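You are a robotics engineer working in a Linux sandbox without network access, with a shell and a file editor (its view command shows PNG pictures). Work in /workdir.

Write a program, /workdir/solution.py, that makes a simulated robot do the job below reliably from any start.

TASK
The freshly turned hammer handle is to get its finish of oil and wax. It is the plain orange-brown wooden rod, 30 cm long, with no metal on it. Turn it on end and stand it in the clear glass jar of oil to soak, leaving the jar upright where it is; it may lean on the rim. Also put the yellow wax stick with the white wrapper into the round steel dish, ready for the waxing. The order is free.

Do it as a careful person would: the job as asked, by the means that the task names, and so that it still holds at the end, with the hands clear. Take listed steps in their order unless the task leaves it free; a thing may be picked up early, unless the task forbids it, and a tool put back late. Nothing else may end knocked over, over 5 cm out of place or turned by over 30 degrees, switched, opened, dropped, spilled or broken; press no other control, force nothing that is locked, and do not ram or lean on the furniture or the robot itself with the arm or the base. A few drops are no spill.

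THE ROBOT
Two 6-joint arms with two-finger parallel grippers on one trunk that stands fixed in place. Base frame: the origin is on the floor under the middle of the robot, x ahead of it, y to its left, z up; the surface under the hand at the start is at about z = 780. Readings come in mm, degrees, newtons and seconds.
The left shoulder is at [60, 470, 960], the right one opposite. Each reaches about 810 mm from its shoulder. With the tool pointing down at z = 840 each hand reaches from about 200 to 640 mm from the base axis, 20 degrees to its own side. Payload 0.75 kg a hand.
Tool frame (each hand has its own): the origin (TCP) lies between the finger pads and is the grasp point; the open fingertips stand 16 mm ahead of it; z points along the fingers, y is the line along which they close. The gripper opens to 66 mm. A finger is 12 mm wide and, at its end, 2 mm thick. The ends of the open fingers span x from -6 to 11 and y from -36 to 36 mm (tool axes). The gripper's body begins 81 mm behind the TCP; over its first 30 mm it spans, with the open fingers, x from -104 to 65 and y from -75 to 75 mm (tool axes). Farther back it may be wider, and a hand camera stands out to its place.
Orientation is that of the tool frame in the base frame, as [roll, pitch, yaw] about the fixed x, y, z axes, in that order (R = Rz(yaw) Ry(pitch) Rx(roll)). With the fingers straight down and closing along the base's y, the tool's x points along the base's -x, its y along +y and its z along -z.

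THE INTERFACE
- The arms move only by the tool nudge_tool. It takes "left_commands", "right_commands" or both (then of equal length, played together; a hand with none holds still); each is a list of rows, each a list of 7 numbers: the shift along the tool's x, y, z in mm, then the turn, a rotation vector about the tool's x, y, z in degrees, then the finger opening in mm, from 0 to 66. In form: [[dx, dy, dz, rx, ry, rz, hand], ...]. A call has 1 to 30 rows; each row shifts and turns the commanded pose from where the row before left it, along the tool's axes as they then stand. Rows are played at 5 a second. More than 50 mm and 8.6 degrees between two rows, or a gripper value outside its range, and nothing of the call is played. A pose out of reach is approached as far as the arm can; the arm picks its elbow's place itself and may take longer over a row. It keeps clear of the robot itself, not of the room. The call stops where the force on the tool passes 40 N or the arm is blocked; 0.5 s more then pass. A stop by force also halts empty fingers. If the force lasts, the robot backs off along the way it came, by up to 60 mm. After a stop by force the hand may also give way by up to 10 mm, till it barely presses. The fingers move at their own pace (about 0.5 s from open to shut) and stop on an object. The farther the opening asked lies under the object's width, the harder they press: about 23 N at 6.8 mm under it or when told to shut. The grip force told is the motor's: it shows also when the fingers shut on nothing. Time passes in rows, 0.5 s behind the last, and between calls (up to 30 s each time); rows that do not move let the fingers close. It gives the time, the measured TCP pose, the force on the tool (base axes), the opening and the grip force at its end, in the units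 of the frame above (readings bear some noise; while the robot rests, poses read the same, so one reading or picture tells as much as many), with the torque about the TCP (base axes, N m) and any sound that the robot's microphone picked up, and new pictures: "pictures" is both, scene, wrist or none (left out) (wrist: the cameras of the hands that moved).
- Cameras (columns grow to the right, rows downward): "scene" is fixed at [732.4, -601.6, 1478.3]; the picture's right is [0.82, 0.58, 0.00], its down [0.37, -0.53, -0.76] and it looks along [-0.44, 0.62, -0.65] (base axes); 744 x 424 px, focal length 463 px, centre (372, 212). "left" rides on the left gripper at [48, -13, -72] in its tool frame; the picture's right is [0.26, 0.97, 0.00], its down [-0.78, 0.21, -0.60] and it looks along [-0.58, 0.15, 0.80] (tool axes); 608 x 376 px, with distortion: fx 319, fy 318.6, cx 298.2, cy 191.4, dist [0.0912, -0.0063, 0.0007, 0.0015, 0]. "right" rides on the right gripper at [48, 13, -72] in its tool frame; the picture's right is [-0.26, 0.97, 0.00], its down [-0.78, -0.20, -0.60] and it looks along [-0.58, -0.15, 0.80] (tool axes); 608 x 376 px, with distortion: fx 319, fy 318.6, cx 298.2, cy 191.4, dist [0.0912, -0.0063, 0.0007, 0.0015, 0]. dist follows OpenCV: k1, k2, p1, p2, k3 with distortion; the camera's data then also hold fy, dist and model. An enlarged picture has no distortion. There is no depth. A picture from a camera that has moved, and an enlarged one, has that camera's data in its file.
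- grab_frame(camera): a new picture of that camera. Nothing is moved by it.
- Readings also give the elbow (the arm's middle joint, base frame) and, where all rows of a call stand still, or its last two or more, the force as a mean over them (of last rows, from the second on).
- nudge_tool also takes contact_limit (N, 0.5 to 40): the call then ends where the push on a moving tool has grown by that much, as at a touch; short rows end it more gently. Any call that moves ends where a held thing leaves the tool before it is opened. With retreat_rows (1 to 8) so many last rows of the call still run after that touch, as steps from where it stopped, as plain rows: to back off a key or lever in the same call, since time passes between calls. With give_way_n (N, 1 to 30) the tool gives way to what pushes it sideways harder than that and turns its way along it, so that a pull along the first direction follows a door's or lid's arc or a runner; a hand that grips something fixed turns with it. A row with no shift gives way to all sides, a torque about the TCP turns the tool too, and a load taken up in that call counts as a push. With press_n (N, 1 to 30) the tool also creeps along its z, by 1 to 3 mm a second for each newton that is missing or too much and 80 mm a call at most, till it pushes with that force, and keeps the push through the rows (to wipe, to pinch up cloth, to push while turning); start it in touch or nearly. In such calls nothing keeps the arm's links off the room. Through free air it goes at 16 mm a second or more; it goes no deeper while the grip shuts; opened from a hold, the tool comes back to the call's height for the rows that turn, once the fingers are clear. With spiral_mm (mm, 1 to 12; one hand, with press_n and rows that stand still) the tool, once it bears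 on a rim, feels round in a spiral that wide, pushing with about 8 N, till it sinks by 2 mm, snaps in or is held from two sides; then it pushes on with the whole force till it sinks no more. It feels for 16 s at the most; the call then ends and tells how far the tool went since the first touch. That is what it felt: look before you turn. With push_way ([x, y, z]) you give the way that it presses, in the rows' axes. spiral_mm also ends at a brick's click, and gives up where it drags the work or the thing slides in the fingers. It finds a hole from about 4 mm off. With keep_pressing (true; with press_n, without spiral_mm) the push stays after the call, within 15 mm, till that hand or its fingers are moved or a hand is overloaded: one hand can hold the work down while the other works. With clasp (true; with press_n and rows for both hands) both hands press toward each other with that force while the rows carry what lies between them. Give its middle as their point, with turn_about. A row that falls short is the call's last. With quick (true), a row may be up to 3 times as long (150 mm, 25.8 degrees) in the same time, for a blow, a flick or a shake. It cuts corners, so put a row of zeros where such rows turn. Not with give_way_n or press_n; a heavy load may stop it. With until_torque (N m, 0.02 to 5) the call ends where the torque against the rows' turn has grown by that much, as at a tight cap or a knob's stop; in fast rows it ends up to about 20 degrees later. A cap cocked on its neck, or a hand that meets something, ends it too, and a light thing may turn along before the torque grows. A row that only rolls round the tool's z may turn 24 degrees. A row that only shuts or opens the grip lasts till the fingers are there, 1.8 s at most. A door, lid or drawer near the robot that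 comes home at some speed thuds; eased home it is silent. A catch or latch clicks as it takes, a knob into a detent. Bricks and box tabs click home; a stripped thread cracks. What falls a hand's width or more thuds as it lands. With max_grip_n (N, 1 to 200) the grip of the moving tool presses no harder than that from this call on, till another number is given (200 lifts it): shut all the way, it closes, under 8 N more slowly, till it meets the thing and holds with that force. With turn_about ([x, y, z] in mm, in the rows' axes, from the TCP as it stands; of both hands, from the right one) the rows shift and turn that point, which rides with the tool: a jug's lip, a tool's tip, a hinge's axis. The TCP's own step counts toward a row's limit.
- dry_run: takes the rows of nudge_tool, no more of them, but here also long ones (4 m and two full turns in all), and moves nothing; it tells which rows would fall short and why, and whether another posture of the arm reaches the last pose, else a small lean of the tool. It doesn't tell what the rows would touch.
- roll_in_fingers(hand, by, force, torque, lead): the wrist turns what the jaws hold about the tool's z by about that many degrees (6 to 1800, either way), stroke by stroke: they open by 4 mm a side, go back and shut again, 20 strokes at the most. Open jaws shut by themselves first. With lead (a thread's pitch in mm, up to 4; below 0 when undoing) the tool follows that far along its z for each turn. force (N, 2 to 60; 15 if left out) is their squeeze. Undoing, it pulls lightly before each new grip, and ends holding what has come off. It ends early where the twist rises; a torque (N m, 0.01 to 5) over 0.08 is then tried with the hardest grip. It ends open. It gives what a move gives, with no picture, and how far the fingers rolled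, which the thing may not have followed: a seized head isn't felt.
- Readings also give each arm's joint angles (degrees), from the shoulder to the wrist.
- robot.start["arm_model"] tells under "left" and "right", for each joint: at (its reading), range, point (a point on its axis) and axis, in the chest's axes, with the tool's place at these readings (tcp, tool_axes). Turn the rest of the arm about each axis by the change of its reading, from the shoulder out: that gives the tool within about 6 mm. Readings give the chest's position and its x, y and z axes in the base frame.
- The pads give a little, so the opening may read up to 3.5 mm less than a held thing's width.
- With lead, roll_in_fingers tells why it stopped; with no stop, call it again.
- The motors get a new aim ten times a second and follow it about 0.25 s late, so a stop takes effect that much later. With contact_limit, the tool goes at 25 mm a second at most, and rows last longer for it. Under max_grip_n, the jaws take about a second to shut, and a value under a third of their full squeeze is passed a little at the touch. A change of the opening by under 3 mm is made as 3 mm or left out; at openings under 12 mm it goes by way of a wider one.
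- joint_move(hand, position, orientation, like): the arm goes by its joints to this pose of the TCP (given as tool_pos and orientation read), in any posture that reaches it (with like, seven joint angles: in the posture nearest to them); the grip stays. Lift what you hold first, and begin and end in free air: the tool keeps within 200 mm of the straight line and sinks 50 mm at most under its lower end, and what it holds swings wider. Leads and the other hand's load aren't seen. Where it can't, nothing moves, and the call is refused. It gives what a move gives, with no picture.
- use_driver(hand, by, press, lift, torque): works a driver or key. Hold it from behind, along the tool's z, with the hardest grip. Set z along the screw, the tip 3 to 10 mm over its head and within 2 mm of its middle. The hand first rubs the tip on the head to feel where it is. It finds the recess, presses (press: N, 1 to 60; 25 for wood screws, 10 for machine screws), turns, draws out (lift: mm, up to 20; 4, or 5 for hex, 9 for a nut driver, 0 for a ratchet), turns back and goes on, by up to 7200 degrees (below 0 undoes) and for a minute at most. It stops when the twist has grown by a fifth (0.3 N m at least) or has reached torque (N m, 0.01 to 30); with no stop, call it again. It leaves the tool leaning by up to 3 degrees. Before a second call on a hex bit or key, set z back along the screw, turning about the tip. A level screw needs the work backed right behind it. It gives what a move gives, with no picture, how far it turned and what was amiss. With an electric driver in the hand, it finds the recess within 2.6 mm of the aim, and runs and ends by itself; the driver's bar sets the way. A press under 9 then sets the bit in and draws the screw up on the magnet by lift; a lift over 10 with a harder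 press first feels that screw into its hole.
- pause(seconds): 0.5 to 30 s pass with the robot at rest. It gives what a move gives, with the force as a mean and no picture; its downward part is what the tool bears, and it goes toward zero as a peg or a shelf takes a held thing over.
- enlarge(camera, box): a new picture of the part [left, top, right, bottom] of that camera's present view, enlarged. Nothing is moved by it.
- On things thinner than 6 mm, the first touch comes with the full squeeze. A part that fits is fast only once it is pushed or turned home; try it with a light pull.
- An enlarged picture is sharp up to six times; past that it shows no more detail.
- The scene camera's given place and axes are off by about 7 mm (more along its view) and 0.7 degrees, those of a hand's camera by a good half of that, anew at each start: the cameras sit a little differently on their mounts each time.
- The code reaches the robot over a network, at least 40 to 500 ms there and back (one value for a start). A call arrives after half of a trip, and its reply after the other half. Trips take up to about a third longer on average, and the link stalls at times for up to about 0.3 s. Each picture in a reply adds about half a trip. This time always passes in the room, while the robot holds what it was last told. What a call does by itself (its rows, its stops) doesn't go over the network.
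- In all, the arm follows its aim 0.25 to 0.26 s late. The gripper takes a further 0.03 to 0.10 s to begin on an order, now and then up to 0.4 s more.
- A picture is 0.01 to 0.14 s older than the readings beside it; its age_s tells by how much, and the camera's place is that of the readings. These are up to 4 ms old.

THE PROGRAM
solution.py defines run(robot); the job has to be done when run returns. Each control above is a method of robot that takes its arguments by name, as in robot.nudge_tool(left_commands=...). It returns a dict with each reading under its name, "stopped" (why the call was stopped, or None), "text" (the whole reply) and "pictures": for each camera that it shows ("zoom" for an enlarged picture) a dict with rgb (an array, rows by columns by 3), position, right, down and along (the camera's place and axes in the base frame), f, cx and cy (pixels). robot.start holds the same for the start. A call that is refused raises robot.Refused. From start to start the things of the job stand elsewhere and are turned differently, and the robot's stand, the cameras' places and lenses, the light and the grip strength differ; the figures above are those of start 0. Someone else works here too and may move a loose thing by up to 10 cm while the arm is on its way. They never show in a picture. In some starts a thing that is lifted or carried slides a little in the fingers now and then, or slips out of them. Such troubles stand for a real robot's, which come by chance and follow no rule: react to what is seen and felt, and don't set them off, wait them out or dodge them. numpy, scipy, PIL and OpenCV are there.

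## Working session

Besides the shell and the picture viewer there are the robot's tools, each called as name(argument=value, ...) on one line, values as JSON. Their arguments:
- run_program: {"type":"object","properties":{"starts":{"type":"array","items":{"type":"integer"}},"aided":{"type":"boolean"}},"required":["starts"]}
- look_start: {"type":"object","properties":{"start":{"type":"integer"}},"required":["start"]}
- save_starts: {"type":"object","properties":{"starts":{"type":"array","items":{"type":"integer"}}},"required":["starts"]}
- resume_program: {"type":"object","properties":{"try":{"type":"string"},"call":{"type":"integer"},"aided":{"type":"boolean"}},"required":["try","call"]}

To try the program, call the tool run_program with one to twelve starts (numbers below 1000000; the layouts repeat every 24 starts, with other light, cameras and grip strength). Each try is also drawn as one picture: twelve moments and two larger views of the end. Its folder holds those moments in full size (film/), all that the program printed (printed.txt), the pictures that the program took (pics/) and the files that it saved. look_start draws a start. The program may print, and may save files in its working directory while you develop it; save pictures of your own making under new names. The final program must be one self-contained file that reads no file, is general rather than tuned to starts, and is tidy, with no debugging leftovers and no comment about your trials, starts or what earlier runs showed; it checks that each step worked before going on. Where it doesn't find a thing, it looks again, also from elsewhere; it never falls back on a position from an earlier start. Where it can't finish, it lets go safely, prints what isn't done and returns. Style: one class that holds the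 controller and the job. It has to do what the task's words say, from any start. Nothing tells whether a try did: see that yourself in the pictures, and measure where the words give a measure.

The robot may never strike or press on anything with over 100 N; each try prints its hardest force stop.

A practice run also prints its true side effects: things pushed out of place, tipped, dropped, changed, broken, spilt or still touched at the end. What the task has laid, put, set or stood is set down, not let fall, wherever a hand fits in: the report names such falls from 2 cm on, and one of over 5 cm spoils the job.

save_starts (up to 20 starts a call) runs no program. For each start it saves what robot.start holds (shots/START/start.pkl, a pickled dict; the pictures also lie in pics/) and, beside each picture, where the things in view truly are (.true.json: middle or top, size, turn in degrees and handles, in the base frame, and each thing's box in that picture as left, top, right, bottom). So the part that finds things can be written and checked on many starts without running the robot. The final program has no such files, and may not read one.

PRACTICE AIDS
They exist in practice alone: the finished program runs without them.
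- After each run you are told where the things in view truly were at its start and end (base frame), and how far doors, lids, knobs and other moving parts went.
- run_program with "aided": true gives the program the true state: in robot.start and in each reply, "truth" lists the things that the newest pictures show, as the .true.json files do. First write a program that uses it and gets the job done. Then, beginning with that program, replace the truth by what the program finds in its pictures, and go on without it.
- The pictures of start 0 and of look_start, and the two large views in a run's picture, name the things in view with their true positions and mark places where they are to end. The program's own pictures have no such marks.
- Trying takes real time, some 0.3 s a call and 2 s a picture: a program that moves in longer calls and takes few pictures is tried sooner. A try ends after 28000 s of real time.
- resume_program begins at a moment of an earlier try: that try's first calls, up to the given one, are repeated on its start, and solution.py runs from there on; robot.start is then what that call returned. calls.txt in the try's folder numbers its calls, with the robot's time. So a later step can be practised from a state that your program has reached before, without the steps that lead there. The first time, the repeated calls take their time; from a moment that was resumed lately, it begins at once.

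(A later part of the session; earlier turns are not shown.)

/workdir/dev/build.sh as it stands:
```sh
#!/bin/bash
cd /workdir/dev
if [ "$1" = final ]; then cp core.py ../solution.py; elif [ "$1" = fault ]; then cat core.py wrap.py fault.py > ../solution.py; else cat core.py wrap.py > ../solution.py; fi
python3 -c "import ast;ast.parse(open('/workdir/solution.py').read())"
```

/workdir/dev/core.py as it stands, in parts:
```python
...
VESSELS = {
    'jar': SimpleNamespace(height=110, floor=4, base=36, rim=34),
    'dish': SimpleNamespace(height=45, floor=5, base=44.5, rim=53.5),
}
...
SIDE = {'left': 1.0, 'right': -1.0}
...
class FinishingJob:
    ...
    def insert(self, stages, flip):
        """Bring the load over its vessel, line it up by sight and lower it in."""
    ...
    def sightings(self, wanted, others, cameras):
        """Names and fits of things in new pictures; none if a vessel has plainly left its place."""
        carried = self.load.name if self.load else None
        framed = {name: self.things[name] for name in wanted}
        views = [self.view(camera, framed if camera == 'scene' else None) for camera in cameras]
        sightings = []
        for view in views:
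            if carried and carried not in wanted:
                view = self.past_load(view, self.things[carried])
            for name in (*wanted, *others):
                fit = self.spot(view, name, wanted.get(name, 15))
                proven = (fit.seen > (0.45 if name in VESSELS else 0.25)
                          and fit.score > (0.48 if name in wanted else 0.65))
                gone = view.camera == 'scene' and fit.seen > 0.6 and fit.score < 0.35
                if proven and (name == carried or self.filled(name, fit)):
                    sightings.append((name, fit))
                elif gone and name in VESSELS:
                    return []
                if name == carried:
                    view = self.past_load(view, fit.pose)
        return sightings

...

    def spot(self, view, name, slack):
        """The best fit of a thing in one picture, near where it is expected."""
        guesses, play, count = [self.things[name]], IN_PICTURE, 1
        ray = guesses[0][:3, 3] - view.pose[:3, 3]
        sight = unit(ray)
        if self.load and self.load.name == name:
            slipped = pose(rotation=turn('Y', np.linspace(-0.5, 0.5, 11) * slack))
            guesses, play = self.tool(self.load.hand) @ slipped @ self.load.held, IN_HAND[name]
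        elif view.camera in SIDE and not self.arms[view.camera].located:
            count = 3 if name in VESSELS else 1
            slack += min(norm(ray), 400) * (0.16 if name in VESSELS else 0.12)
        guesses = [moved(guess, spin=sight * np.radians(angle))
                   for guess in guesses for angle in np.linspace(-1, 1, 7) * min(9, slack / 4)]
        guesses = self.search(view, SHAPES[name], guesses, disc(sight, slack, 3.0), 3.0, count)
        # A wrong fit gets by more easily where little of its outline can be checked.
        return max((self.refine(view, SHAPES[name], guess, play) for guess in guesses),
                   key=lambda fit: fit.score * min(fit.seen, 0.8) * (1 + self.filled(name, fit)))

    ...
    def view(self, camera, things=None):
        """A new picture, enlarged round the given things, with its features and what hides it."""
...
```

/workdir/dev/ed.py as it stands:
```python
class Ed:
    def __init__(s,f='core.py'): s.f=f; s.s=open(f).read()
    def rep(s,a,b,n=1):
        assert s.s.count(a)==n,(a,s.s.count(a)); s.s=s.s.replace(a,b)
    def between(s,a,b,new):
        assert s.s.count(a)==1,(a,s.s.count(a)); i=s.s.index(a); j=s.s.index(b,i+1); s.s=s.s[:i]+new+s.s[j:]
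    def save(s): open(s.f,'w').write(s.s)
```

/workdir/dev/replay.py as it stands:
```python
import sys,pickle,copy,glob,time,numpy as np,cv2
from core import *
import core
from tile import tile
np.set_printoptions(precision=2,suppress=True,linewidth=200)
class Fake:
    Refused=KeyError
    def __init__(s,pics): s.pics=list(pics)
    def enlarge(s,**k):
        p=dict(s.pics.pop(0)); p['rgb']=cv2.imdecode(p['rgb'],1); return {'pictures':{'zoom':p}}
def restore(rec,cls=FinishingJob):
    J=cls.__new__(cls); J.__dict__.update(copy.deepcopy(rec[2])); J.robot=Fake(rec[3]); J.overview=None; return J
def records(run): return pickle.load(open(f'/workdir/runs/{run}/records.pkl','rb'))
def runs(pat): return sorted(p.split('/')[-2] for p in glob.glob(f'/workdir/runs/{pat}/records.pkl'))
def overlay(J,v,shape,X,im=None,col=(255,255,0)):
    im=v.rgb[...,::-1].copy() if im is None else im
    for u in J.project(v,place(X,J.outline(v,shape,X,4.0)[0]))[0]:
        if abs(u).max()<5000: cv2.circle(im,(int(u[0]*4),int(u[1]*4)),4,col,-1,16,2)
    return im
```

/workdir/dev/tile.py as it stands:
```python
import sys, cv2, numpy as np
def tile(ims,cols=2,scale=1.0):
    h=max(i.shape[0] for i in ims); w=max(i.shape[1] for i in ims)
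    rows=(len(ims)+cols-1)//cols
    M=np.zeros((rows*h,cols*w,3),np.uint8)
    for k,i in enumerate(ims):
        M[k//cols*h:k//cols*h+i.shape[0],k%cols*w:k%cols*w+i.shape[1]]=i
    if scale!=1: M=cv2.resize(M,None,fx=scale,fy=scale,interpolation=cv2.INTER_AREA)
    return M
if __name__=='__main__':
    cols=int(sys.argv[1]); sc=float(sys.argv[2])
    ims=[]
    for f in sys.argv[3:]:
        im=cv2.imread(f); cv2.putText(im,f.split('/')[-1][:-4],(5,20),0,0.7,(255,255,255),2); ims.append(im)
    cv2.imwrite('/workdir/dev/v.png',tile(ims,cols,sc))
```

```bash
cd /workdir/dev; cat > e3.py <<'E'
from ed import Ed
e=Ed('core.py')
e.rep("""                proven = (fit.seen > (0.45 if name in VESSELS else 0.25)
""","""                proven = (fit.seen > (0.45 if name in VESSELS and self.adrift(view) else 0.25)
""")
e.rep("""        elif view.camera in SIDE and not self.arms[view.camera].located:
""","""        elif self.adrift(view):
""")
e.rep("""    def spot(self, view, name, slack):
""","""    def adrift(self, view):
        \"\"\"Whether a picture is from a hand that has seen nothing known since it travelled.\"\"\"
        return view.camera in SIDE and not self.arms[view.camera].located

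    def spot(self, view, name, slack):
""")
e.save()
E
python3 e3.py; awk 'length>100' core.py; ./build.sh
```

```text
(no output)
```

run_program(starts=[140,137,133,143,113,131,145,146,147,148,149,150])

```text
start 140: the program ran to its end; ended at 903 s after 647 calls; force stops 0; side effects: centre punch was pushed out of place; picture: runs/029_start140/film.png
truly, at the start (base frame, mm): hammer handle middle [393.0, -120.0, 796.0], turned 0.0 degrees; jar of finishing oil middle [593.0, 148.0, 835.0], turned -46.0 degrees; wax stick middle [573.0, -20.0, 791.0], turned 66.0 degrees; steel oil dish middle [366.0, 170.0, 803.0], turned 110.0 degrees; centre punch middle [517.0, -178.0, 786.0], turned -86.0 degrees
truly, at the end (base frame, mm): hammer handle middle [416.0, -84.0, 797.0], turned 30.0 degrees; jar of finishing oil middle [728.0, -378.0, 835.0], turned 57.0 degrees; wax stick middle [370.0, 178.0, 817.0], turned 75.0 degrees; steel oil dish middle [366.0, 170.0, 803.0], turned 110.0 degrees; centre punch middle [474.0, -303.0, 786.0], turned -45.0 degrees; coarse sanding block middle [530.0, -409.0, 795.0], turned -109.0 degrees
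truly, parts that move: caliper leg turns from 0 (shut) to 45 (open) degrees: 0 at the start, 0 to 0 on the way, 0 at the end; left bench drawer slides from 0 (shut) to 340 (open) mm: 0 at the start, 0 to 0 on the way, 0 at the end; right bench drawer slides from 0 (shut) to 340 (open) mm: 0 at the start, 0 to 0 on the way, 0 at the end; tailstock lock lever turns from 0 (shut) to 55 (open) degrees: -0 at the start, -0 to -0 on the way, -0 at the end; tailstock hand wheel turns from -3600 (shut) to 3600 (open) degrees: 0 at the start, 0 to 0 on the way, 0 at the end
Setback: the handle or the jar was not where expected
Setback: the handle or the jar was not where expected
Setback: the handle or the jar was not where expected
Setback: the handle or the jar was not where expected
Setback: the handle or the jar was not where expected
Setback: the handle or the jar was not where expected
Setback: the handle or the jar was not where expected
Setback: the handle or the jar was not where expected
Setback: the handle or the jar was not where expected
Setback: the handle or the jar was not where expected
Setback: the handle or the jar was not where expected
Setback: the handle or the jar was not where expected
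Setback: the handle or the jar was not where expected
Setback: the handle or the jar was not where expected
Setback: the handle or the jar was not where expected
Setback: the handle or the jar was not where expected
Setback: the handle or the jar was not where expected
Setback: the handle or the jar was not where expected
Setback: the handle or the jar was not where expected
Setback: the handle or the jar was not where expected
Setback: the handle or the jar was not where expected
Setback: the handle or the jar was not where expected
Setback: the handle or the jar was not where expected
Setback: the handle or the jar was not where expected
Done: the wax is in the dish.
Not done: the handle is not seen in the jar.

start 137: the program ran to its end; ended at 179 s after 141 calls; force stops 0; side effects: none; picture: runs/029_start137/film.png
truly, at the start (base frame, mm): hammer handle middle [393.0, -170.0, 796.0], turned 0.0 degrees; jar of finishing oil middle [622.0, 52.0, 835.0], turned 178.0 degrees; wax stick middle [519.0, -89.0, 791.0], turned 167.0 degrees; steel oil dish middle [412.0, 168.0, 803.0], turned 94.0 degrees; centre punch middle [517.0, -228.0, 786.0], turned -86.0 degrees
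truly, at the end (base frame, mm): hammer handle middle [619.0, 48.0, 934.0], turned 60.0 degrees; jar of finishing oil middle [622.0, 52.0, 835.0], turned 178.0 degrees; wax stick middle [413.0, 169.0, 816.0], turned -98.0 degrees; steel oil dish middle [411.0, 163.0, 803.0], turned 93.0 degrees; coarse sanding block middle [530.0, -440.0, 795.0], turned -94.0 degrees; centre punch middle [517.0, -228.0, 786.0], turned -86.0 degrees
truly, parts that move: caliper leg turns from 0 (shut) to 45 (open) degrees: 0 at the start, 0 to 0 on the way, 0 at the end; banjo lock lever turns from 0 (shut) to 50 (open) degrees: -0 at the start, -0 to -0 on the way, -0 at the end; right bench drawer slides from 0 (shut) to 340 (open) mm: 0 at the start, 0 to 0 on the way, 0 at the end; tool rest lock lever turns from 0 (shut) to 90 (open) degrees: 0 at the start, 0 to 0 on the way, 0 at the end; tool rest post slides from -24 (shut) to 25 (open) mm: -0 at the start, -0 to -0 on the way, -0 at the end; tool rest turns from -25 (shut) to 25 (open) degrees: 0 at the start, 0 to 0 on the way, 0 at the end
Done: the wax is in the dish.
Done: the handle is in the jar.

start 133: the program ran to its end; ended at 334 s after 258 calls; force stops 1, the hardest at 40 N; side effects: none; picture: runs/029_start133/film.png
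truly, at the start (base frame, mm): hammer handle middle [393.0, -270.0, 796.0], turned 0.0 degrees; jar of finishing oil middle [630.0, -21.0, 835.0], turned 161.0 degrees; wax stick middle [606.0, -133.0, 791.0], turned 48.0 degrees; steel oil dish middle [452.0, 104.0, 803.0], turned 118.0 degrees; centre punch middle [517.0, -328.0, 786.0], turned -86.0 degrees
truly, at the end (base frame, mm): hammer handle middle [599.0, -23.0, 929.0], turned 12.0 degrees; jar of finishing oil middle [632.0, -20.0, 835.0], turned 164.0 degrees; wax stick middle [573.0, -126.0, 792.0], turned -20.0 degrees; steel oil dish middle [452.0, 104.0, 803.0], turned 118.0 degrees; centre punch middle [517.0, -328.0, 786.0], turned -86.0 degrees; coarse sanding block middle [530.0, -540.0, 795.0], turned -94.0 degrees
truly, parts that move: caliper leg turns from 0 (shut) to 45 (open) degrees: 0 at the start, 0 to 0 on the way, -0 at the end; banjo lock lever turns from 0 (shut) to 50 (open) degrees: -0 at the start, -0 to -0 on the way, -0 at the end; tool rest lock lever turns from 0 (shut) to 90 (open) degrees: 0 at the start, 0 to 0 on the way, 0 at the end; tool rest turns from -25 (shut) to 25 (open) degrees: -0 at the start, -0 to -0 on the way, -0 at the end; tool rest post slides from -24 (shut) to 25 (open) mm: -0 at the start, -0 to -0 on the way, -0 at the end
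Setback: the fingers got no good hold of the wax
Setback: the fingers got no good hold of the wax
Setback: the fingers got no good hold of the wax
Setback: the right hand stays 9 mm short of its goal
Setback: the right hand stays 12 mm short of its goal
Setback: the right hand stays 9 mm short of its goal
Setback: the right hand stays 12 mm short of its goal
Setback: the right hand stays 10 mm short of its goal
Not done: the wax is not seen in the dish.
Done: the handle is in the jar.

start 143: the program ran to its end; ended at 300 s after 214 calls; force stops 0; side effects: none; picture: runs/029_start143/film.png
truly, at the start (base frame, mm): hammer handle middle [393.0, -220.0, 796.0], turned 0.0 degrees; jar of finishing oil middle [604.0, 17.0, 835.0], turned -55.0 degrees; wax stick middle [519.0, -95.0, 791.0], turned -35.0 degrees; steel oil dish middle [298.0, 174.0, 803.0], turned 31.0 degrees; centre punch middle [517.0, -278.0, 786.0], turned -86.0 degrees; caliper leg middle [596.0, -261.0, 784.0], turned to 0.0 degrees (shut 0.0, open 45.0)
truly, at the end (base frame, mm): hammer handle middle [577.0, 11.0, 933.0], turned 28.0 degrees; jar of finishing oil middle [604.0, 17.0, 835.0], turned -55.0 degrees; wax stick middle [289.0, 181.0, 818.0], turned -28.0 degrees; steel oil dish middle [298.0, 174.0, 803.0], turned 31.0 degrees; coarse sanding block middle [530.0, -490.0, 795.0], turned -94.0 degrees; centre punch middle [517.0, -278.0, 786.0], turned -86.0 degrees
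truly, parts that move: caliper leg turns from 0 (shut) to 45 (open) degrees: 0 at the start, 0 to 0 on the way, 0 at the end; banjo lock lever turns from 0 (shut) to 50 (open) degrees: -0 at the start, -0 to -0 on the way, -0 at the end; left bench drawer slides from 0 (shut) to 340 (open) mm: 0 at the start, 0 to 0 on the way, 0 at the end; tool rest lock lever turns from 0 (shut) to 90 (open) degrees: 0 at the start, 0 to 0 on the way, 0 at the end; tool rest post slides from -24 (shut) to 25 (open) mm: -0 at the start, -0 to -0 on the way, -0 at the end
Setback: this way into the dish is too tight
Setback: the wax caught on something on its way down
Setback: the wax caught on something on its way down
Done: the wax is in the dish.
Done: the handle is in the jar.

start 113: the program ran to its end; ended at 200 s after 126 calls; force stops 0; side effects: none; picture: runs/029_start113/film.png
truly, at the start (base frame, mm): hammer handle middle [393.0, -170.0, 796.0], turned 0.0 degrees; jar of finishing oil middle [622.0, 52.0, 835.0], turned 178.0 degrees; wax stick middle [519.0, -89.0, 791.0], turned 167.0 degrees; steel oil dish middle [412.0, 168.0, 803.0], turned 94.0 degrees; centre punch middle [517.0, -228.0, 786.0], turned -86.0 degrees
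truly, at the end (base frame, mm): hammer handle middle [620.0, 47.0, 934.0], turned 60.0 degrees; jar of finishing oil middle [622.0, 52.0, 835.0], turned 178.0 degrees; wax stick middle [415.0, 169.0, 816.0], turned -144.0 degrees; steel oil dish middle [410.0, 166.0, 803.0], turned 94.0 degrees; coarse sanding block middle [530.0, -440.0, 795.0], turned -94.0 degrees; centre punch middle [517.0, -228.0, 786.0], turned -86.0 degrees
truly, parts that move: caliper leg turns from 0 (shut) to 45 (open) degrees: 0 at the start, 0 to 0 on the way, 0 at the end; banjo lock lever turns from 0 (shut) to 50 (open) degrees: -0 at the start, -0 to -0 on the way, -0 at the end; tool rest turns from -25 (shut) to 25 (open) degrees: 0 at the start, 0 to 0 on the way, 0 at the end; tool rest lock lever turns from 0 (shut) to 90 (open) degrees: 0 at the start, 0 to 0 on the way, 0 at the end
Done: the wax is in the dish.
Done: the handle is in the jar.

start 131: the program ran to its end; ended at 150 s after 108 calls; force stops 0; side effects: none; picture: runs/029_start131/film.png
truly, at the start (base frame, mm): hammer handle middle [393.0, -170.0, 796.0], turned 0.0 degrees; jar of finishing oil middle [585.0, 51.0, 835.0], turned 84.0 degrees; wax stick middle [484.0, -107.0, 791.0], turned 5.0 degrees; steel oil dish middle [425.0, 112.0, 803.0], turned 55.0 degrees; centre punch middle [517.0, -228.0, 786.0], turned -86.0 degrees; caliper leg middle [596.0, -211.0, 784.0], turned to 0.0 degrees (shut 0.0, open 45.0); outside calipers middle [645.0, -236.0, 781.0], turned -90.0 degrees
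truly, at the end (base frame, mm): hammer handle middle [582.0, 49.0, 934.0], turned 40.0 degrees; jar of finishing oil middle [585.0, 51.0, 835.0], turned 84.0 degrees; wax stick middle [432.0, 120.0, 817.0], turned 45.0 degrees; steel oil dish middle [425.0, 112.0, 803.0], turned 55.0 degrees; coarse sanding block middle [530.0, -440.0, 795.0], turned -94.0 degrees
truly, parts that move: caliper leg turns from 0 (shut) to 45 (open) degrees: 0 at the start, 0 to 0 on the way, 0 at the end; tool rest lock lever turns from 0 (shut) to 90 (open) degrees: 0 at the start, 0 to 0 on the way, 0 at the end; banjo lock lever turns from 0 (shut) to 50 (open) degrees: -0 at the start, -0 to -0 on the way, -0 at the end
Done: the wax is in the dish.
Done: the handle is in the jar.

start 145: the program ran to its end; ended at 139 s after 114 calls; force stops 0; side effects: none; picture: runs/029_start145/film.png
truly, at the start (base frame, mm): hammer handle middle [393.0, -220.0, 796.0], turned 0.0 degrees; jar of finishing oil middle [568.0, -36.0, 835.0], turned 113.0 degrees; wax stick middle [489.0, -180.0, 791.0], turned -15.0 degrees; steel oil dish middle [431.0, 149.0, 803.0], turned -83.0 degrees; centre punch middle [517.0, -278.0, 786.0], turned -86.0 degrees; caliper leg middle [596.0, -261.0, 784.0], turned to 0.0 degrees (shut 0.0, open 45.0); coarse sanding block middle [530.0, -490.0, 795.0], turned -94.0 degrees; outside calipers middle [645.0, -286.0, 781.0], turned -90.0 degrees
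truly, at the end (base frame, mm): hammer handle middle [536.0, -46.0, 927.0], turned 37.0 degrees; jar of finishing oil middle [568.0, -36.0, 835.0], turned 113.0 degrees; wax stick middle [436.0, 152.0, 816.0], turned 46.0 degrees; steel oil dish middle [431.0, 149.0, 803.0], turned -83.0 degrees; centre punch middle [517.0, -278.0, 786.0], turned -86.0 degrees; coarse sanding block middle [530.0, -490.0, 795.0], turned -94.0 degrees
truly, parts that move: caliper leg turns from 0 (shut) to 45 (open) degrees: 0 at the start, 0 to 0 on the way, 0 at the end; banjo lock lever turns from 0 (shut) to 50 (open) degrees: -0 at the start, -0 to -0 on the way, -0 at the end
Done: the wax is in the dish.
Done: the handle is in the jar.

start 146: the program ran to its end; ended at 168 s after 118 calls; force stops 3, the hardest at 40 N; side effects: none; picture: runs/029_start146/film.png
truly, at the start (base frame, mm): hammer handle middle [393.0, -220.0, 796.0], turned 0.0 degrees; jar of finishing oil middle [491.0, 25.0, 835.0], turned 100.0 degrees; wax stick middle [581.0, -130.0, 791.0], turned -17.0 degrees; steel oil dish middle [396.0, 149.0, 803.0], turned 10.0 degrees; centre punch middle [517.0, -278.0, 786.0], turned -86.0 degrees; caliper leg middle [596.0, -261.0, 784.0], turned to 0.0 degrees (shut 0.0, open 45.0); outside calipers middle [645.0, -286.0, 781.0], turned -90.0 degrees
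truly, at the end (base frame, mm): hammer handle middle [489.0, 25.0, 934.0], turned 40.0 degrees; jar of finishing oil middle [491.0, 25.0, 835.0], turned 100.0 degrees; wax stick middle [400.0, 153.0, 816.0], turned 34.0 degrees; steel oil dish middle [396.0, 149.0, 803.0], turned 10.0 degrees; coarse sanding block middle [530.0, -490.0, 795.0], turned -94.0 degrees; centre punch middle [517.0, -278.0, 786.0], turned -86.0 degrees
truly, parts that move: caliper leg turns from 0 (shut) to 45 (open) degrees: 0 at the start, 0 to 0 on the way, 0 at the end; banjo lock lever turns from 0 (shut) to 50 (open) degrees: -0 at the start, -0 to -0 on the way, -0 at the end; left bench drawer slides from 0 (shut) to 340 (open) mm: 0 at the start, 0 to 0 on the way, 0 at the end; tailstock lock lever turns from 0 (shut) to 55 (open) degrees: -0 at the start, -0 to -0 on the way, -0 at the end
Done: the wax is in the dish.
Done: the handle is in the jar.

start 147: the program ran to its end; ended at 161 s after 127 calls; force stops 0; side effects: none; picture: runs/029_start147/film.png
truly, at the start (base frame, mm): hammer handle middle [393.0, -170.0, 796.0], turned 0.0 degrees; jar of finishing oil middle [577.0, 80.0, 835.0], turned -138.0 degrees; wax stick middle [584.0, -53.0, 791.0], turned 49.0 degrees; steel oil dish middle [330.0, 113.0, 803.0], turned -9.0 degrees; centre punch middle [517.0, -228.0, 786.0], turned -86.0 degrees; caliper leg middle [596.0, -212.0, 784.0], turned to 0.0 degrees (shut 0.0, open 45.0)
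truly, at the end (base frame, mm): hammer handle middle [575.0, 76.0, 934.0], turned 46.0 degrees; jar of finishing oil middle [577.0, 80.0, 835.0], turned -138.0 degrees; wax stick middle [331.0, 113.0, 816.0], turned -95.0 degrees; steel oil dish middle [331.0, 108.0, 803.0], turned -8.0 degrees; coarse sanding block middle [530.0, -440.0, 795.0], turned -94.0 degrees; centre punch middle [517.0, -228.0, 786.0], turned -86.0 degrees
truly, parts that move: caliper leg turns from 0 (shut) to 45 (open) degrees: 0 at the start, 0 to 0 on the way, 0 at the end; banjo lock lever turns from 0 (shut) to 50 (open) degrees: -0 at the start, -0 to -0 on the way, -0 at the end; tool rest lock lever turns from 0 (shut) to 90 (open) degrees: 0 at the start, 0 to 0 on the way, 0 at the end
Done: the wax is in the dish.
Done: the handle is in the jar.

start 148: the program ran to its end; ended at 156 s after 113 calls; force stops 0; side effects: none; picture: runs/029_start148/film.png
truly, at the start (base frame, mm): hammer handle middle [393.0, -170.0, 796.0], turned 0.0 degrees; jar of finishing oil middle [565.0, 97.0, 835.0], turned 2.0 degrees; wax stick middle [516.0, -106.0, 791.0], turned 31.0 degrees; steel oil dish middle [315.0, 65.0, 803.0], turned -110.0 degrees; centre punch middle [517.0, -228.0, 786.0], turned -86.0 degrees; caliper leg middle [596.0, -211.0, 784.0], turned to 0.0 degrees (shut 0.0, open 45.0)
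truly, at the end (base frame, mm): hammer handle middle [564.0, 97.0, 934.0], turned 61.0 degrees; jar of finishing oil middle [565.0, 97.0, 835.0], turned 2.0 degrees; wax stick middle [311.0, 77.0, 818.0], turned -76.0 degrees; steel oil dish middle [315.0, 65.0, 803.0], turned -110.0 degrees; coarse sanding block middle [530.0, -440.0, 795.0], turned -94.0 degrees; centre punch middle [517.0, -228.0, 786.0], turned -86.0 degrees
truly, parts that move: caliper leg turns from 0 (shut) to 45 (open) degrees: 0 at the start, 0 to 0 on the way, 0 at the end; tool rest lock lever turns from 0 (shut) to 90 (open) degrees: 0 at the start, 0 to 0 on the way, 0 at the end
Done: the wax is in the dish.
Done: the handle is in the jar.

start 149: the program ran to its end; ended at 256 s after 238 calls; force stops 0; side effects: none; picture: runs/029_start149/film.png
truly, at the start (base frame, mm): hammer handle middle [393.0, -170.0, 796.0], turned 0.0 degrees; jar of finishing oil middle [539.0, 87.0, 835.0], turned -160.0 degrees; wax stick middle [543.0, -73.0, 791.0], turned -80.0 degrees; steel oil dish middle [450.0, 222.0, 803.0], turned 72.0 degrees; centre punch middle [517.0, -228.0, 786.0], turned -86.0 degrees
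truly, at the end (base frame, mm): hammer handle middle [538.0, 84.0, 934.0], turned 75.0 degrees; jar of finishing oil middle [539.0, 87.0, 835.0], turned -160.0 degrees; wax stick middle [456.0, 228.0, 817.0], turned -108.0 degrees; steel oil dish middle [450.0, 222.0, 803.0], turned 72.0 degrees; coarse sanding block middle [530.0, -440.0, 795.0], turned -94.0 degrees
truly, parts that move: caliper leg turns from 0 (shut) to 45 (open) degrees: 0 at the start, 0 to 0 on the way, 0 at the end; tool rest lock lever turns from 0 (shut) to 90 (open) degrees: 0 at the start, 0 to 0 on the way, 0 at the end
Setback: the wax is not where it was
Done: the wax is in the dish.
Done: the handle is in the jar.

start 150: the program ran to its end; ended at 153 s after 121 calls; force stops 0; side effects: none; picture: runs/029_start150/film.png
truly, at the start (base frame, mm): hammer handle middle [443.0, -120.0, 796.0], turned 0.0 degrees; jar of finishing oil middle [547.0, 140.0, 835.0], turned -125.0 degrees; wax stick middle [554.0, 9.0, 791.0], turned -28.0 degrees; steel oil dish middle [363.0, 217.0, 803.0], turned 46.0 degrees; centre punch middle [567.0, -178.0, 786.0], turned -86.0 degrees
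truly, at the end (base frame, mm): hammer handle middle [579.0, 143.0, 927.0], turned 1.0 degrees; jar of finishing oil middle [547.0, 140.0, 835.0], turned -125.0 degrees; wax stick middle [356.0, 218.0, 816.0], turned -3.0 degrees; steel oil dish middle [363.0, 217.0, 803.0], turned 46.0 degrees; coarse sanding block middle [580.0, -390.0, 795.0], turned -94.0 degrees
truly, parts that move: caliper leg turns from 0 (shut) to 45 (open) degrees: 0 at the start, 0 to 0 on the way, 0 at the end; left bench drawer slides from 0 (shut) to 340 (open) mm: 0 at the start, 0 to 0 on the way, 0 at the end
Done: the wax is in the dish.
Done: the handle is in the jar.
```

View /workdir/runs/029_start140/film.png

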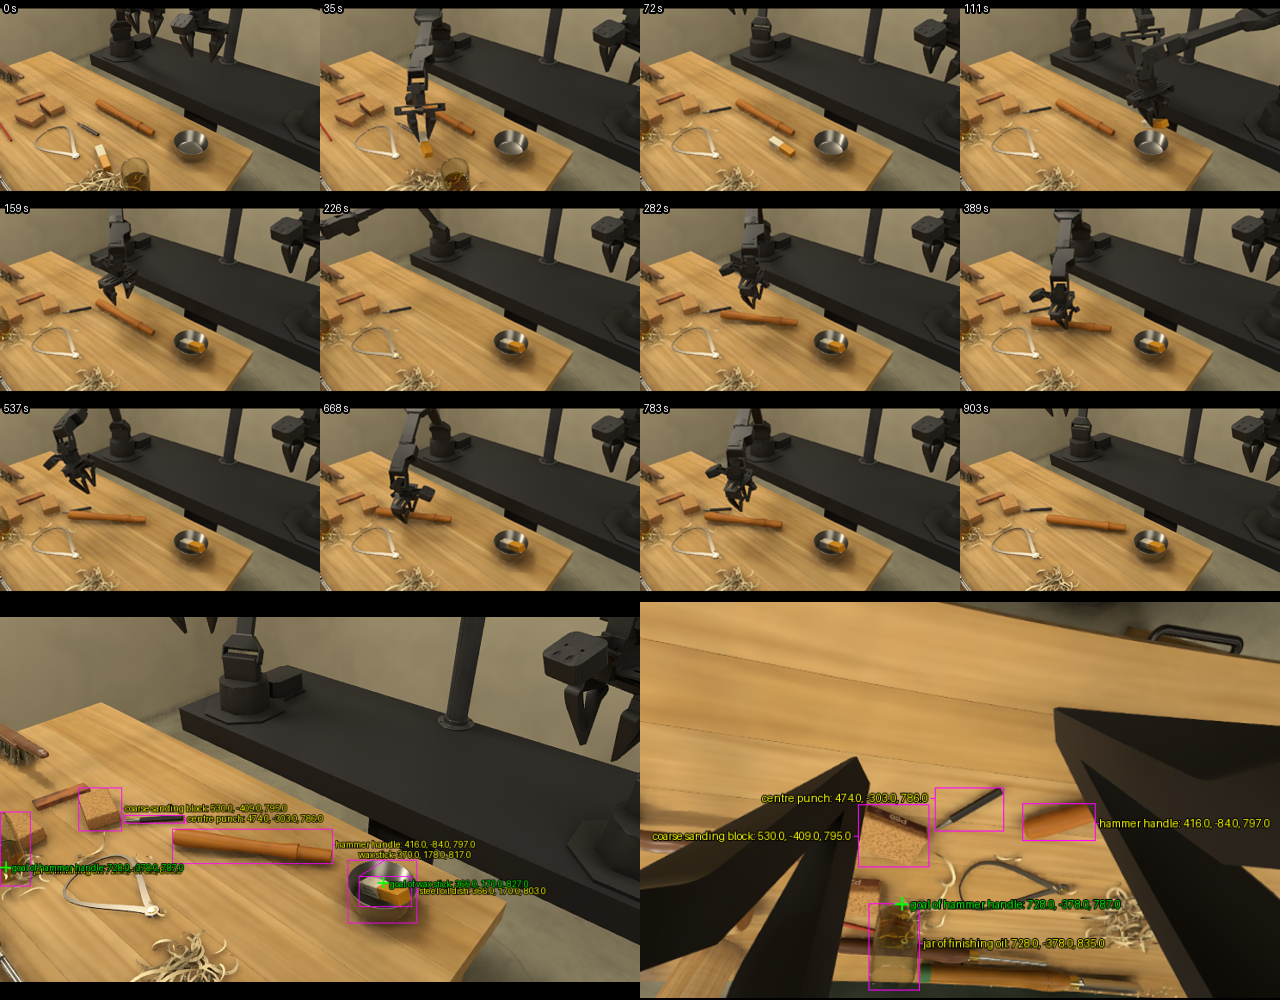

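```bash
cd /workdir; grep -n "GRASP\|SETBACK\|  at \|sound\|stopped" runs/029_start140/log.txt | cut -c1-110 | head -40
```

```text
4:      at [364.9 169.  780. ] [100.   0.   0.] False
6:      at [572.5 -17.4 791. ] [39.4 91.9  0. ] False
8:      at [590.7 149.1 780. ] [100.   0.   0.] False
10:      at [ 394.6 -118.4  796.3] [ -2.4 100.    0. ] False
15:GRASP wax right at -20 tilt 30 lean -12 x1.0 flip 0 1.8s
49:      at [364.9 169.1 780. ] [100.   0.   0.] False
51:      at [460.   42.3 791. ] [  1.2 100.    0. ] False
53:      at [ 729.  -375.9  780. ] [100.   0.   0.] False
55:      at [ 394.6 -118.4  796.3] [ -2.4 100.    0. ] False
56:GRASP wax left at 0 tilt -20 lean 0 x1.0 flip 0 3.9s
121:      at [ 729.1 -375.9  780. ] [100.   0.   0.] False
123:      at [ 394.5 -118.5  796.3] [ -2.4 100.    0. ] False
124:GRASP handle right at -15 tilt 0 lean 0 x1.0 flip 0 0.3s
153:      at [ 729.1 -376.3  780. ] [100.   0.   0.] False
157:SETBACK RuntimeError('the handle or the jar was not where expected')
171:      at [ 728.9 -376.   780. ] [100.   0.   0.] False
175:SETBACK RuntimeError('the handle or the jar was not where expected')
190:      at [ 729.  -376.2  780. ] [100.   0.   0.] False
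194:SETBACK RuntimeError('the handle or the jar was not where expected')
210:      at [ 730.5 -376.   780. ] [100.   0.   0.] False
214:SETBACK RuntimeError('the handle or the jar was not where expected')
233:      at [ 729. -376.  780.] [100.   0.   0.] False
235:      at [ 415.2 -123.4  796.3] [-48.8  87.3   0. ] False
236:GRASP handle right at -15 tilt 0 lean 0 x1.0 flip 0 0.3s
267:      at [ 732.5 -361.8  780. ] [100.   0.   0.] False
271:SETBACK RuntimeError('the handle or the jar was not where expected')
286:      at [ 733.  -376.9  780. ] [100.   0.   0.] False
290:SETBACK RuntimeError('the handle or the jar was not where expected')
305:      at [ 729.2 -376.   780. ] [100.   0.   0.] False
309:SETBACK RuntimeError('the handle or the jar was not where expected')
324:      at [ 733.1 -376.1  780. ] [100.   0.   0.] False
328:SETBACK RuntimeError('the handle or the jar was not where expected')
347:      at [ 729.  -375.9  780. ] [100.   0.   0.] False
349:      at [ 459.5 -116.6  796.3] [-50.4  86.4   0. ] False
350:GRASP handle right at -15 tilt 0 lean 0 x-1.0 flip 0 0.4s
378:      at [ 729.3 -376.4  780. ] [100.   0.   0.] False
382:SETBACK RuntimeError('the handle or the jar was not where expected')
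396:      at [ 730.2 -376.4  780. ] [100.   0.   0.] False
400:SETBACK RuntimeError('the handle or the jar was not where expected')
415:      at [ 729.  -375.9  780. ] [100.   0.   0.] False
```

```bash
cd /workdir; sed -n 15,56p runs/029_start140/log.txt | cut -c1-200; sed -n 18,45p runs/029_start140/calls.txt | cut -c1-150; ls runs/029_start140/d1[01]_*
```

```text
GRASP wax right at -20 tilt 30 lean -12 x1.0 flip 0 1.8s
   #12 swing l [ 24.6 -30.1 112.2   3.4  95.6   0.1] -> [ 0.5 -0.9 -0.3 -0.4  0.2  0.5] at [ 247.8  380.7 1104.8] gap 66.0 t 15.7
   #13 fingers r 44 -> 44.0 0.1
   #14 swing r [ 41.7  36.4  67.6  -0.6  40.2 153.7] -> [ 0.2 -1.8 -0.2 -0.   0.5 -0.1] at [538.9 -51.3 952.1] gap 44.0 t 19.7
[8] #18 refresh() -> False: s:d 0.89/1.00 s:w 0.97/1.00 s:w 0.20/1.00 s:j 0.87/0.65 s:h 0.97/0.89 s:h 0.59/0.89
   #19 push r [ -2.3  -3.4 -75.2] [-4.1  4.9 -0.5] got [ -3.  -6. -78.] [-4.2  4.7 -0.5] F [-10.4  -8.3   2.6] gap 44.0 z 874.1
[9] #20 look({'wax': 17.5}, ['right'], True) -> True: r:w 1.00/0.68 r:d 0.00/0.00 r:d 0.00/0.00 r:d 0.00/0.00 r:j 0.00/0.00 r:j 0.00/0.00 r:j 0.00/0.00 r:h 0.00/0.01
      bias l [7.4 6.9 8.4] [-3.4  2.3  0.1] r [ 3.1 -3.5 -6.2] [ 1.7 -1.1 -0.7]
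   #21 push r [ 13.7   4.8 -28.8] [ 3.5 -1.   1.6] got [ 11.7   4.6 -30.5] [ 3.3 -0.5  1.3] F [-9.  -6.8  4.8] gap 44.0 z 836.1
[10] #22 look({'wax': 17.5}, ['right'], True) -> True: r:w 0.99/0.70 r:d 0.00/0.00 r:j 0.00/0.00 r:h 0.00/0.00
      bias l [7.4 6.9 8.4] [-3.4  2.3  0.1] r [ 4.1 -1.5 -4.9] [ 2.4 -2.3 -0.3]
   #23 push r [ 16.7  16.3 -33.9] [ 1.  -1.7  0.6] got [ 17.5  15.3 -34.7] [ 1.3 -1.6  0.4] F [-13.8 -12.1   4.8] gap 44.0 z 802.7
   #24 fingers r 0 -> 24.1 31.0
   #25 push r [-12.    4.7  54.4] [-0.4 -0.2  0.1] got [-11.3   1.9  25.9] [-1.7  1.3  0.3] F [17.  14.2 -8. ] gap 24.1 z 828.8
   #26 push r [-0.7  2.8 28.5] [ 1.3 -1.5 -0.1] got [-1.   3.9 27. ] [ 0.8 -1.2 -0.1] F [12.4  8.6 -8.2] gap 24.1 z 855.8
PUT
[11] #29 refresh() -> False: s:d 0.90/1.00 s:j 0.90/0.64
SPOT True 1.9
LAY [460.  40.] [  0. 100.]
   #30 swing r [ 44.8  46.8  60.7  27.4  50.  122. ] -> [-0.1 -0.   0.9 -0.6 -0.7  0.1] at [459.8  16.7 852.5] gap 24.1 t 41.6
SET DOWN
   #31 push r [ -0.  -0. -20.] [0. 0. 0.] got [2.1 3.7 1.2] [ 1.3 -1.   0.3] F [3.6 3.8 3.6] gap 24.1 z 853.7
   #32 push r [ -0.  -0. -20.] [0. 0. 0.] got [  0.    0.1 -16.1] [ 0.2 -0.2  0.1] F [2.  1.9 4.1] gap 24.1 z 837.6
   #33 push r [ -0.  -0. -20.] [0. 0. 0.] got [  0.5   0.7 -20.4] [ 0.   0.  -0.1] F [2.4 1.4 4.7] gap 24.1 z 817.2
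   #34 push r [-0. -0. -7.] [0. 0. 0.] got [ 0.  -0.2 -6.9] [ 0.  -0.1  0. ] F [2.6 1.6 5.3] gap 24.1 z 810.3
   #35 push r [-0. -0. -7.] [0. 0. 0.] got [-0.2  0.1 -7.7] [-0.   0.1  0.1] F [1.6 1.4 4.6] gap 24.1 z 802.6
   #36 push r [-0. -0. -7.] [0. 0. 0.] got [-0.1  0.2 -4.5] [ 0.2 -0.1 -0.1] F [3.2 0.8 5.5] gap 24.1 z 798.1
   #37 push r [-0. -0. -7.] [0. 0. 0.] got [ 0.7  0.7 -1.7] [ 0.4 -0.2 -0.2] F [-2.4 -1.8  9.1] gap 24.0 z 796.4
   #38 push r [ 0.   0.  11.8] [0. 0. 0.] got [-0.6 -0.2 -0.6] [-0.2  0.4 -0.2] F [2.6 3.4 1.6] gap 24.0 z 795.8
   #39 fingers r 44 -> 43.9 0.0
   #40 push r [ 0.  0. 70.] [0. 0. 0.] got [-2.8 -2.6 42.8] [-1.8  1.7  0.3] F [ 0.4  0.6 -8.7] gap 43.9 z 837.8
   #41 push r [ 2.8  2.6 27.2] [ 1.8 -1.7 -0.3] got [ 3.7  2.8 27.1] [ 1.6 -1.7 -0.5] F [12.2 12.1 -6.1] gap 43.9 z 864.9
   #42 swing r [ 24.  -26.6 107.1   2.4 101.8  -0.3] -> [ 0.3 -0.9 -0.2 -0.1 -0.2  0.3] at [ 248.1 -380.  1104.3] gap 43.9 t 61.9
[12] #44 find('dish', None) -> None: s:d 0.90/1.00
      at [364.9 169.1 780. ] [100.   0.   0.] False
[13] #46 find('wax', None) -> None: s:w 1.00/1.00 s:w 0.12/1.00 s:w 0.28/1.00 s:w 0.19/1.00 s:w 0.30/1.00
      at [460.   42.3 791. ] [  1.2 100.    0. ] False
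[14] #48 find('jar', None) -> None: s:j 0.08/0.64 s:j 0.68/0.47
      at [ 729.  -375.9  780. ] [100.   0.   0.] False
[15] #50 find('handle', None) -> None: s:h 0.98/1.00 s:h 0.60/1.00 s:h 0.14/0.14 s:h 0.16/0.14
      at [ 394.6 -118.4  796.3] [ -2.4 100.    0. ] False
GRASP wax left at 0 tilt -20 lean 0 x1.0 flip 0 3.9s
18 21.5 s enlarge
19 24.1 s nudge_tool
20 24.4 s enlarge
21 26.8 s nudge_tool
22 27.1 s enlarge
23 29.8 s nudge_tool
24 31.6 s nudge_tool
25 33.3 s nudge_tool
26 34.7 s nudge_tool
27 35.0 s enlarge
28 35.5 s enlarge
29 36.0 s enlarge
30 41.6 s joint_move
31 43.6 s nudge_tool
32 45.6 s nudge_tool
33 47.5 s nudge_tool
34 48.9 s nudge_tool
35 50.3 s nudge_tool
36 51.7 s nudge_tool
37 53.0 s nudge_tool
38 54.2 s nudge_tool
39 56.0 s nudge_tool
40 58.0 s nudge_tool
41 59.3 s nudge_tool
42 61.9 s joint_move
43 62.1 s enlarge
44 62.6 s enlarge
45 64.6 s enlarge
runs/029_start140/d10_0.jpg
runs/029_start140/d11_0.jpg
runs/029_start140/d11_1.jpg
```

```bash
cd /workdir; ls runs/029_start140/film; python3 dev/tile.py 3 0.8 runs/029_start140/film/00*.png runs/029_start140/film/01*.png runs/029_start140/film/02*.png runs/029_start140/d11_1.jpg runs/029_start140/d14_*.jpg runs/029_start140/film/05*.png; python3 -c "
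import pickle,sys
sys.path.insert(0,'dev')
from replay import *
R=records('029_start140'); rec=R[11]
for i,p in enumerate(rec[3]): cv2.imwrite(f'dev/p{i}.png',cv2.imdecode(p['rgb'],1)[...,::-1])
print(len(rec[3]), rec[2]['things'].keys())
"
```

```text
00_0s.png
01_35s.png
02_72s.png
03_111s.png
04_159s.png
05_226s.png
06_282s.png
07_389s.png
08_537s.png
09_668s.png
10_783s.png
11_903s.png
3 dict_keys(['dish', 'wax', 'jar', 'handle'])
```

View /workdir/dev/v.png

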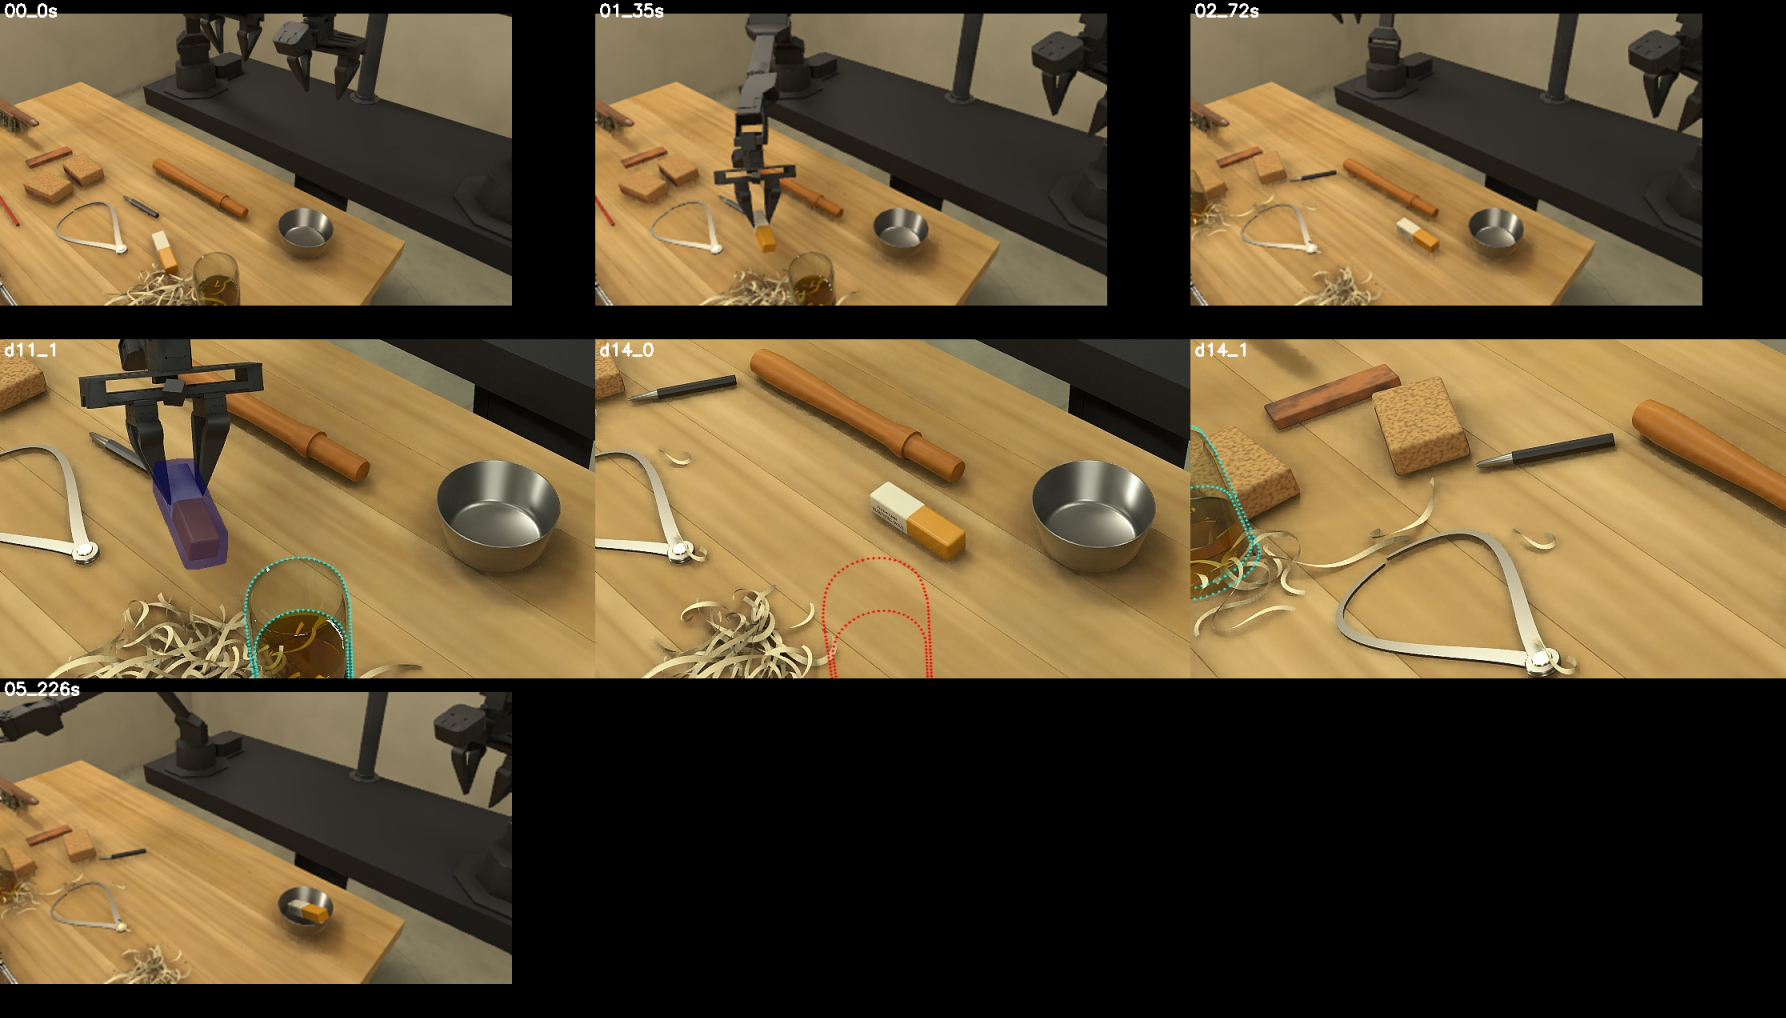

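```bash
cd /workdir; cat > solution.py <<'E'
def run(robot):
    robot.grab_frame(camera='scene')
E
```

```text
(no output)
```

resume_program(try="029_start140", call=30)

```text
start 140: the program ran to its end; ended at 42 s after 1 calls; force stops 0; side effects: wax stick is still touched; picture: runs/030_start140/film.png
truly, at the start (base frame, mm): hammer handle middle [393.0, -120.0, 796.0], turned 0.0 degrees; jar of finishing oil middle [593.0, 148.0, 835.0], turned -46.0 degrees; wax stick middle [573.0, -20.0, 791.0], turned 66.0 degrees; steel oil dish middle [366.0, 170.0, 803.0], turned 110.0 degrees; centre punch middle [517.0, -178.0, 786.0], turned -86.0 degrees
truly, at the end (base frame, mm): hammer handle middle [393.0, -120.0, 796.0], turned 0.0 degrees; jar of finishing oil middle [593.0, 148.0, 835.0], turned -46.0 degrees; wax stick middle [457.0, 36.0, 848.0], turned 89.0 degrees; steel oil dish middle [366.0, 170.0, 803.0], turned 110.0 degrees; centre punch middle [517.0, -178.0, 786.0], turned -86.0 degrees; caliper leg middle [596.0, -161.0, 784.0], turned to 0.0 degrees (shut 0.0, open 45.0); outside calipers middle [645.0, -186.0, 781.0], turned -90.0 degrees; coarse sanding block middle [530.0, -390.0, 795.0], turned -94.0 degrees; fine sanding block middle [620.0, -390.0, 795.0], turned -78.0 degrees; roughing gouge middle [876.0, -80.0, 799.0], turned 91.0 degrees
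truly, parts that move: caliper leg turns from 0 (shut) to 45 (open) degrees: 0 at the start, 0 to 0 on the way, 0 at the end
```

resume_program(try="029_start140", call=41)

```text
start 140: the program ran to its end; ended at 60 s after 1 calls; force stops 0; side effects: none; picture: runs/031_start140/film.png
truly, at the start (base frame, mm): hammer handle middle [393.0, -120.0, 796.0], turned 0.0 degrees; jar of finishing oil middle [593.0, 148.0, 835.0], turned -46.0 degrees; wax stick middle [573.0, -20.0, 791.0], turned 66.0 degrees; steel oil dish middle [366.0, 170.0, 803.0], turned 110.0 degrees; centre punch middle [517.0, -178.0, 786.0], turned -86.0 degrees
truly, at the end (base frame, mm): hammer handle middle [393.0, -120.0, 796.0], turned 0.0 degrees; jar of finishing oil middle [728.0, -378.0, 835.0], turned 57.0 degrees; wax stick middle [460.0, 42.0, 791.0], turned 89.0 degrees; steel oil dish middle [366.0, 170.0, 803.0], turned 110.0 degrees; left bench drawer middle [438.0, -28.0, 651.0], slid to 0.0 (shut 0.0, open 340.0); caliper leg middle [601.0, -164.0, 784.0], turned to 0.0 degrees (shut 0.0, open 45.0); outside calipers middle [652.0, -183.0, 781.0], turned -85.0 degrees; centre punch middle [478.0, -301.0, 786.0], turned -32.0 degrees; coarse sanding block middle [530.0, -408.0, 795.0], turned -110.0 degrees; roughing gouge middle [876.0, -80.0, 799.0], turned 91.0 degrees
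truly, parts that move: left bench drawer slides from 0 (shut) to 340 (open) mm: 0 at the start, 0 to 0 on the way, 0 at the end; caliper leg turns from 0 (shut) to 45 (open) degrees: 0 at the start, 0 to 0 on the way, 0 at the end
```

resume_program(try="029_start140", call=43)

```text
start 140: the program ran to its end; ended at 63 s after 1 calls; force stops 0; side effects: none; picture: runs/032_start140/film.png
truly, at the start (base frame, mm): hammer handle middle [393.0, -120.0, 796.0], turned 0.0 degrees; jar of finishing oil middle [593.0, 148.0, 835.0], turned -46.0 degrees; wax stick middle [573.0, -20.0, 791.0], turned 66.0 degrees; steel oil dish middle [366.0, 170.0, 803.0], turned 110.0 degrees; centre punch middle [517.0, -178.0, 786.0], turned -86.0 degrees
truly, at the end (base frame, mm): hammer handle middle [393.0, -120.0, 796.0], turned 0.0 degrees; jar of finishing oil middle [728.0, -378.0, 835.0], turned 57.0 degrees; wax stick middle [460.0, 42.0, 791.0], turned 89.0 degrees; steel oil dish middle [366.0, 170.0, 803.0], turned 110.0 degrees; centre punch middle [478.0, -301.0, 786.0], turned -32.0 degrees; coarse sanding block middle [530.0, -408.0, 795.0], turned -110.0 degrees
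truly, parts that move: left bench drawer slides from 0 (shut) to 340 (open) mm: 0 at the start, 0 to 0 on the way, 0 at the end; caliper leg turns from 0 (shut) to 45 (open) degrees: 0 at the start, 0 to 0 on the way, 0 at the end
```

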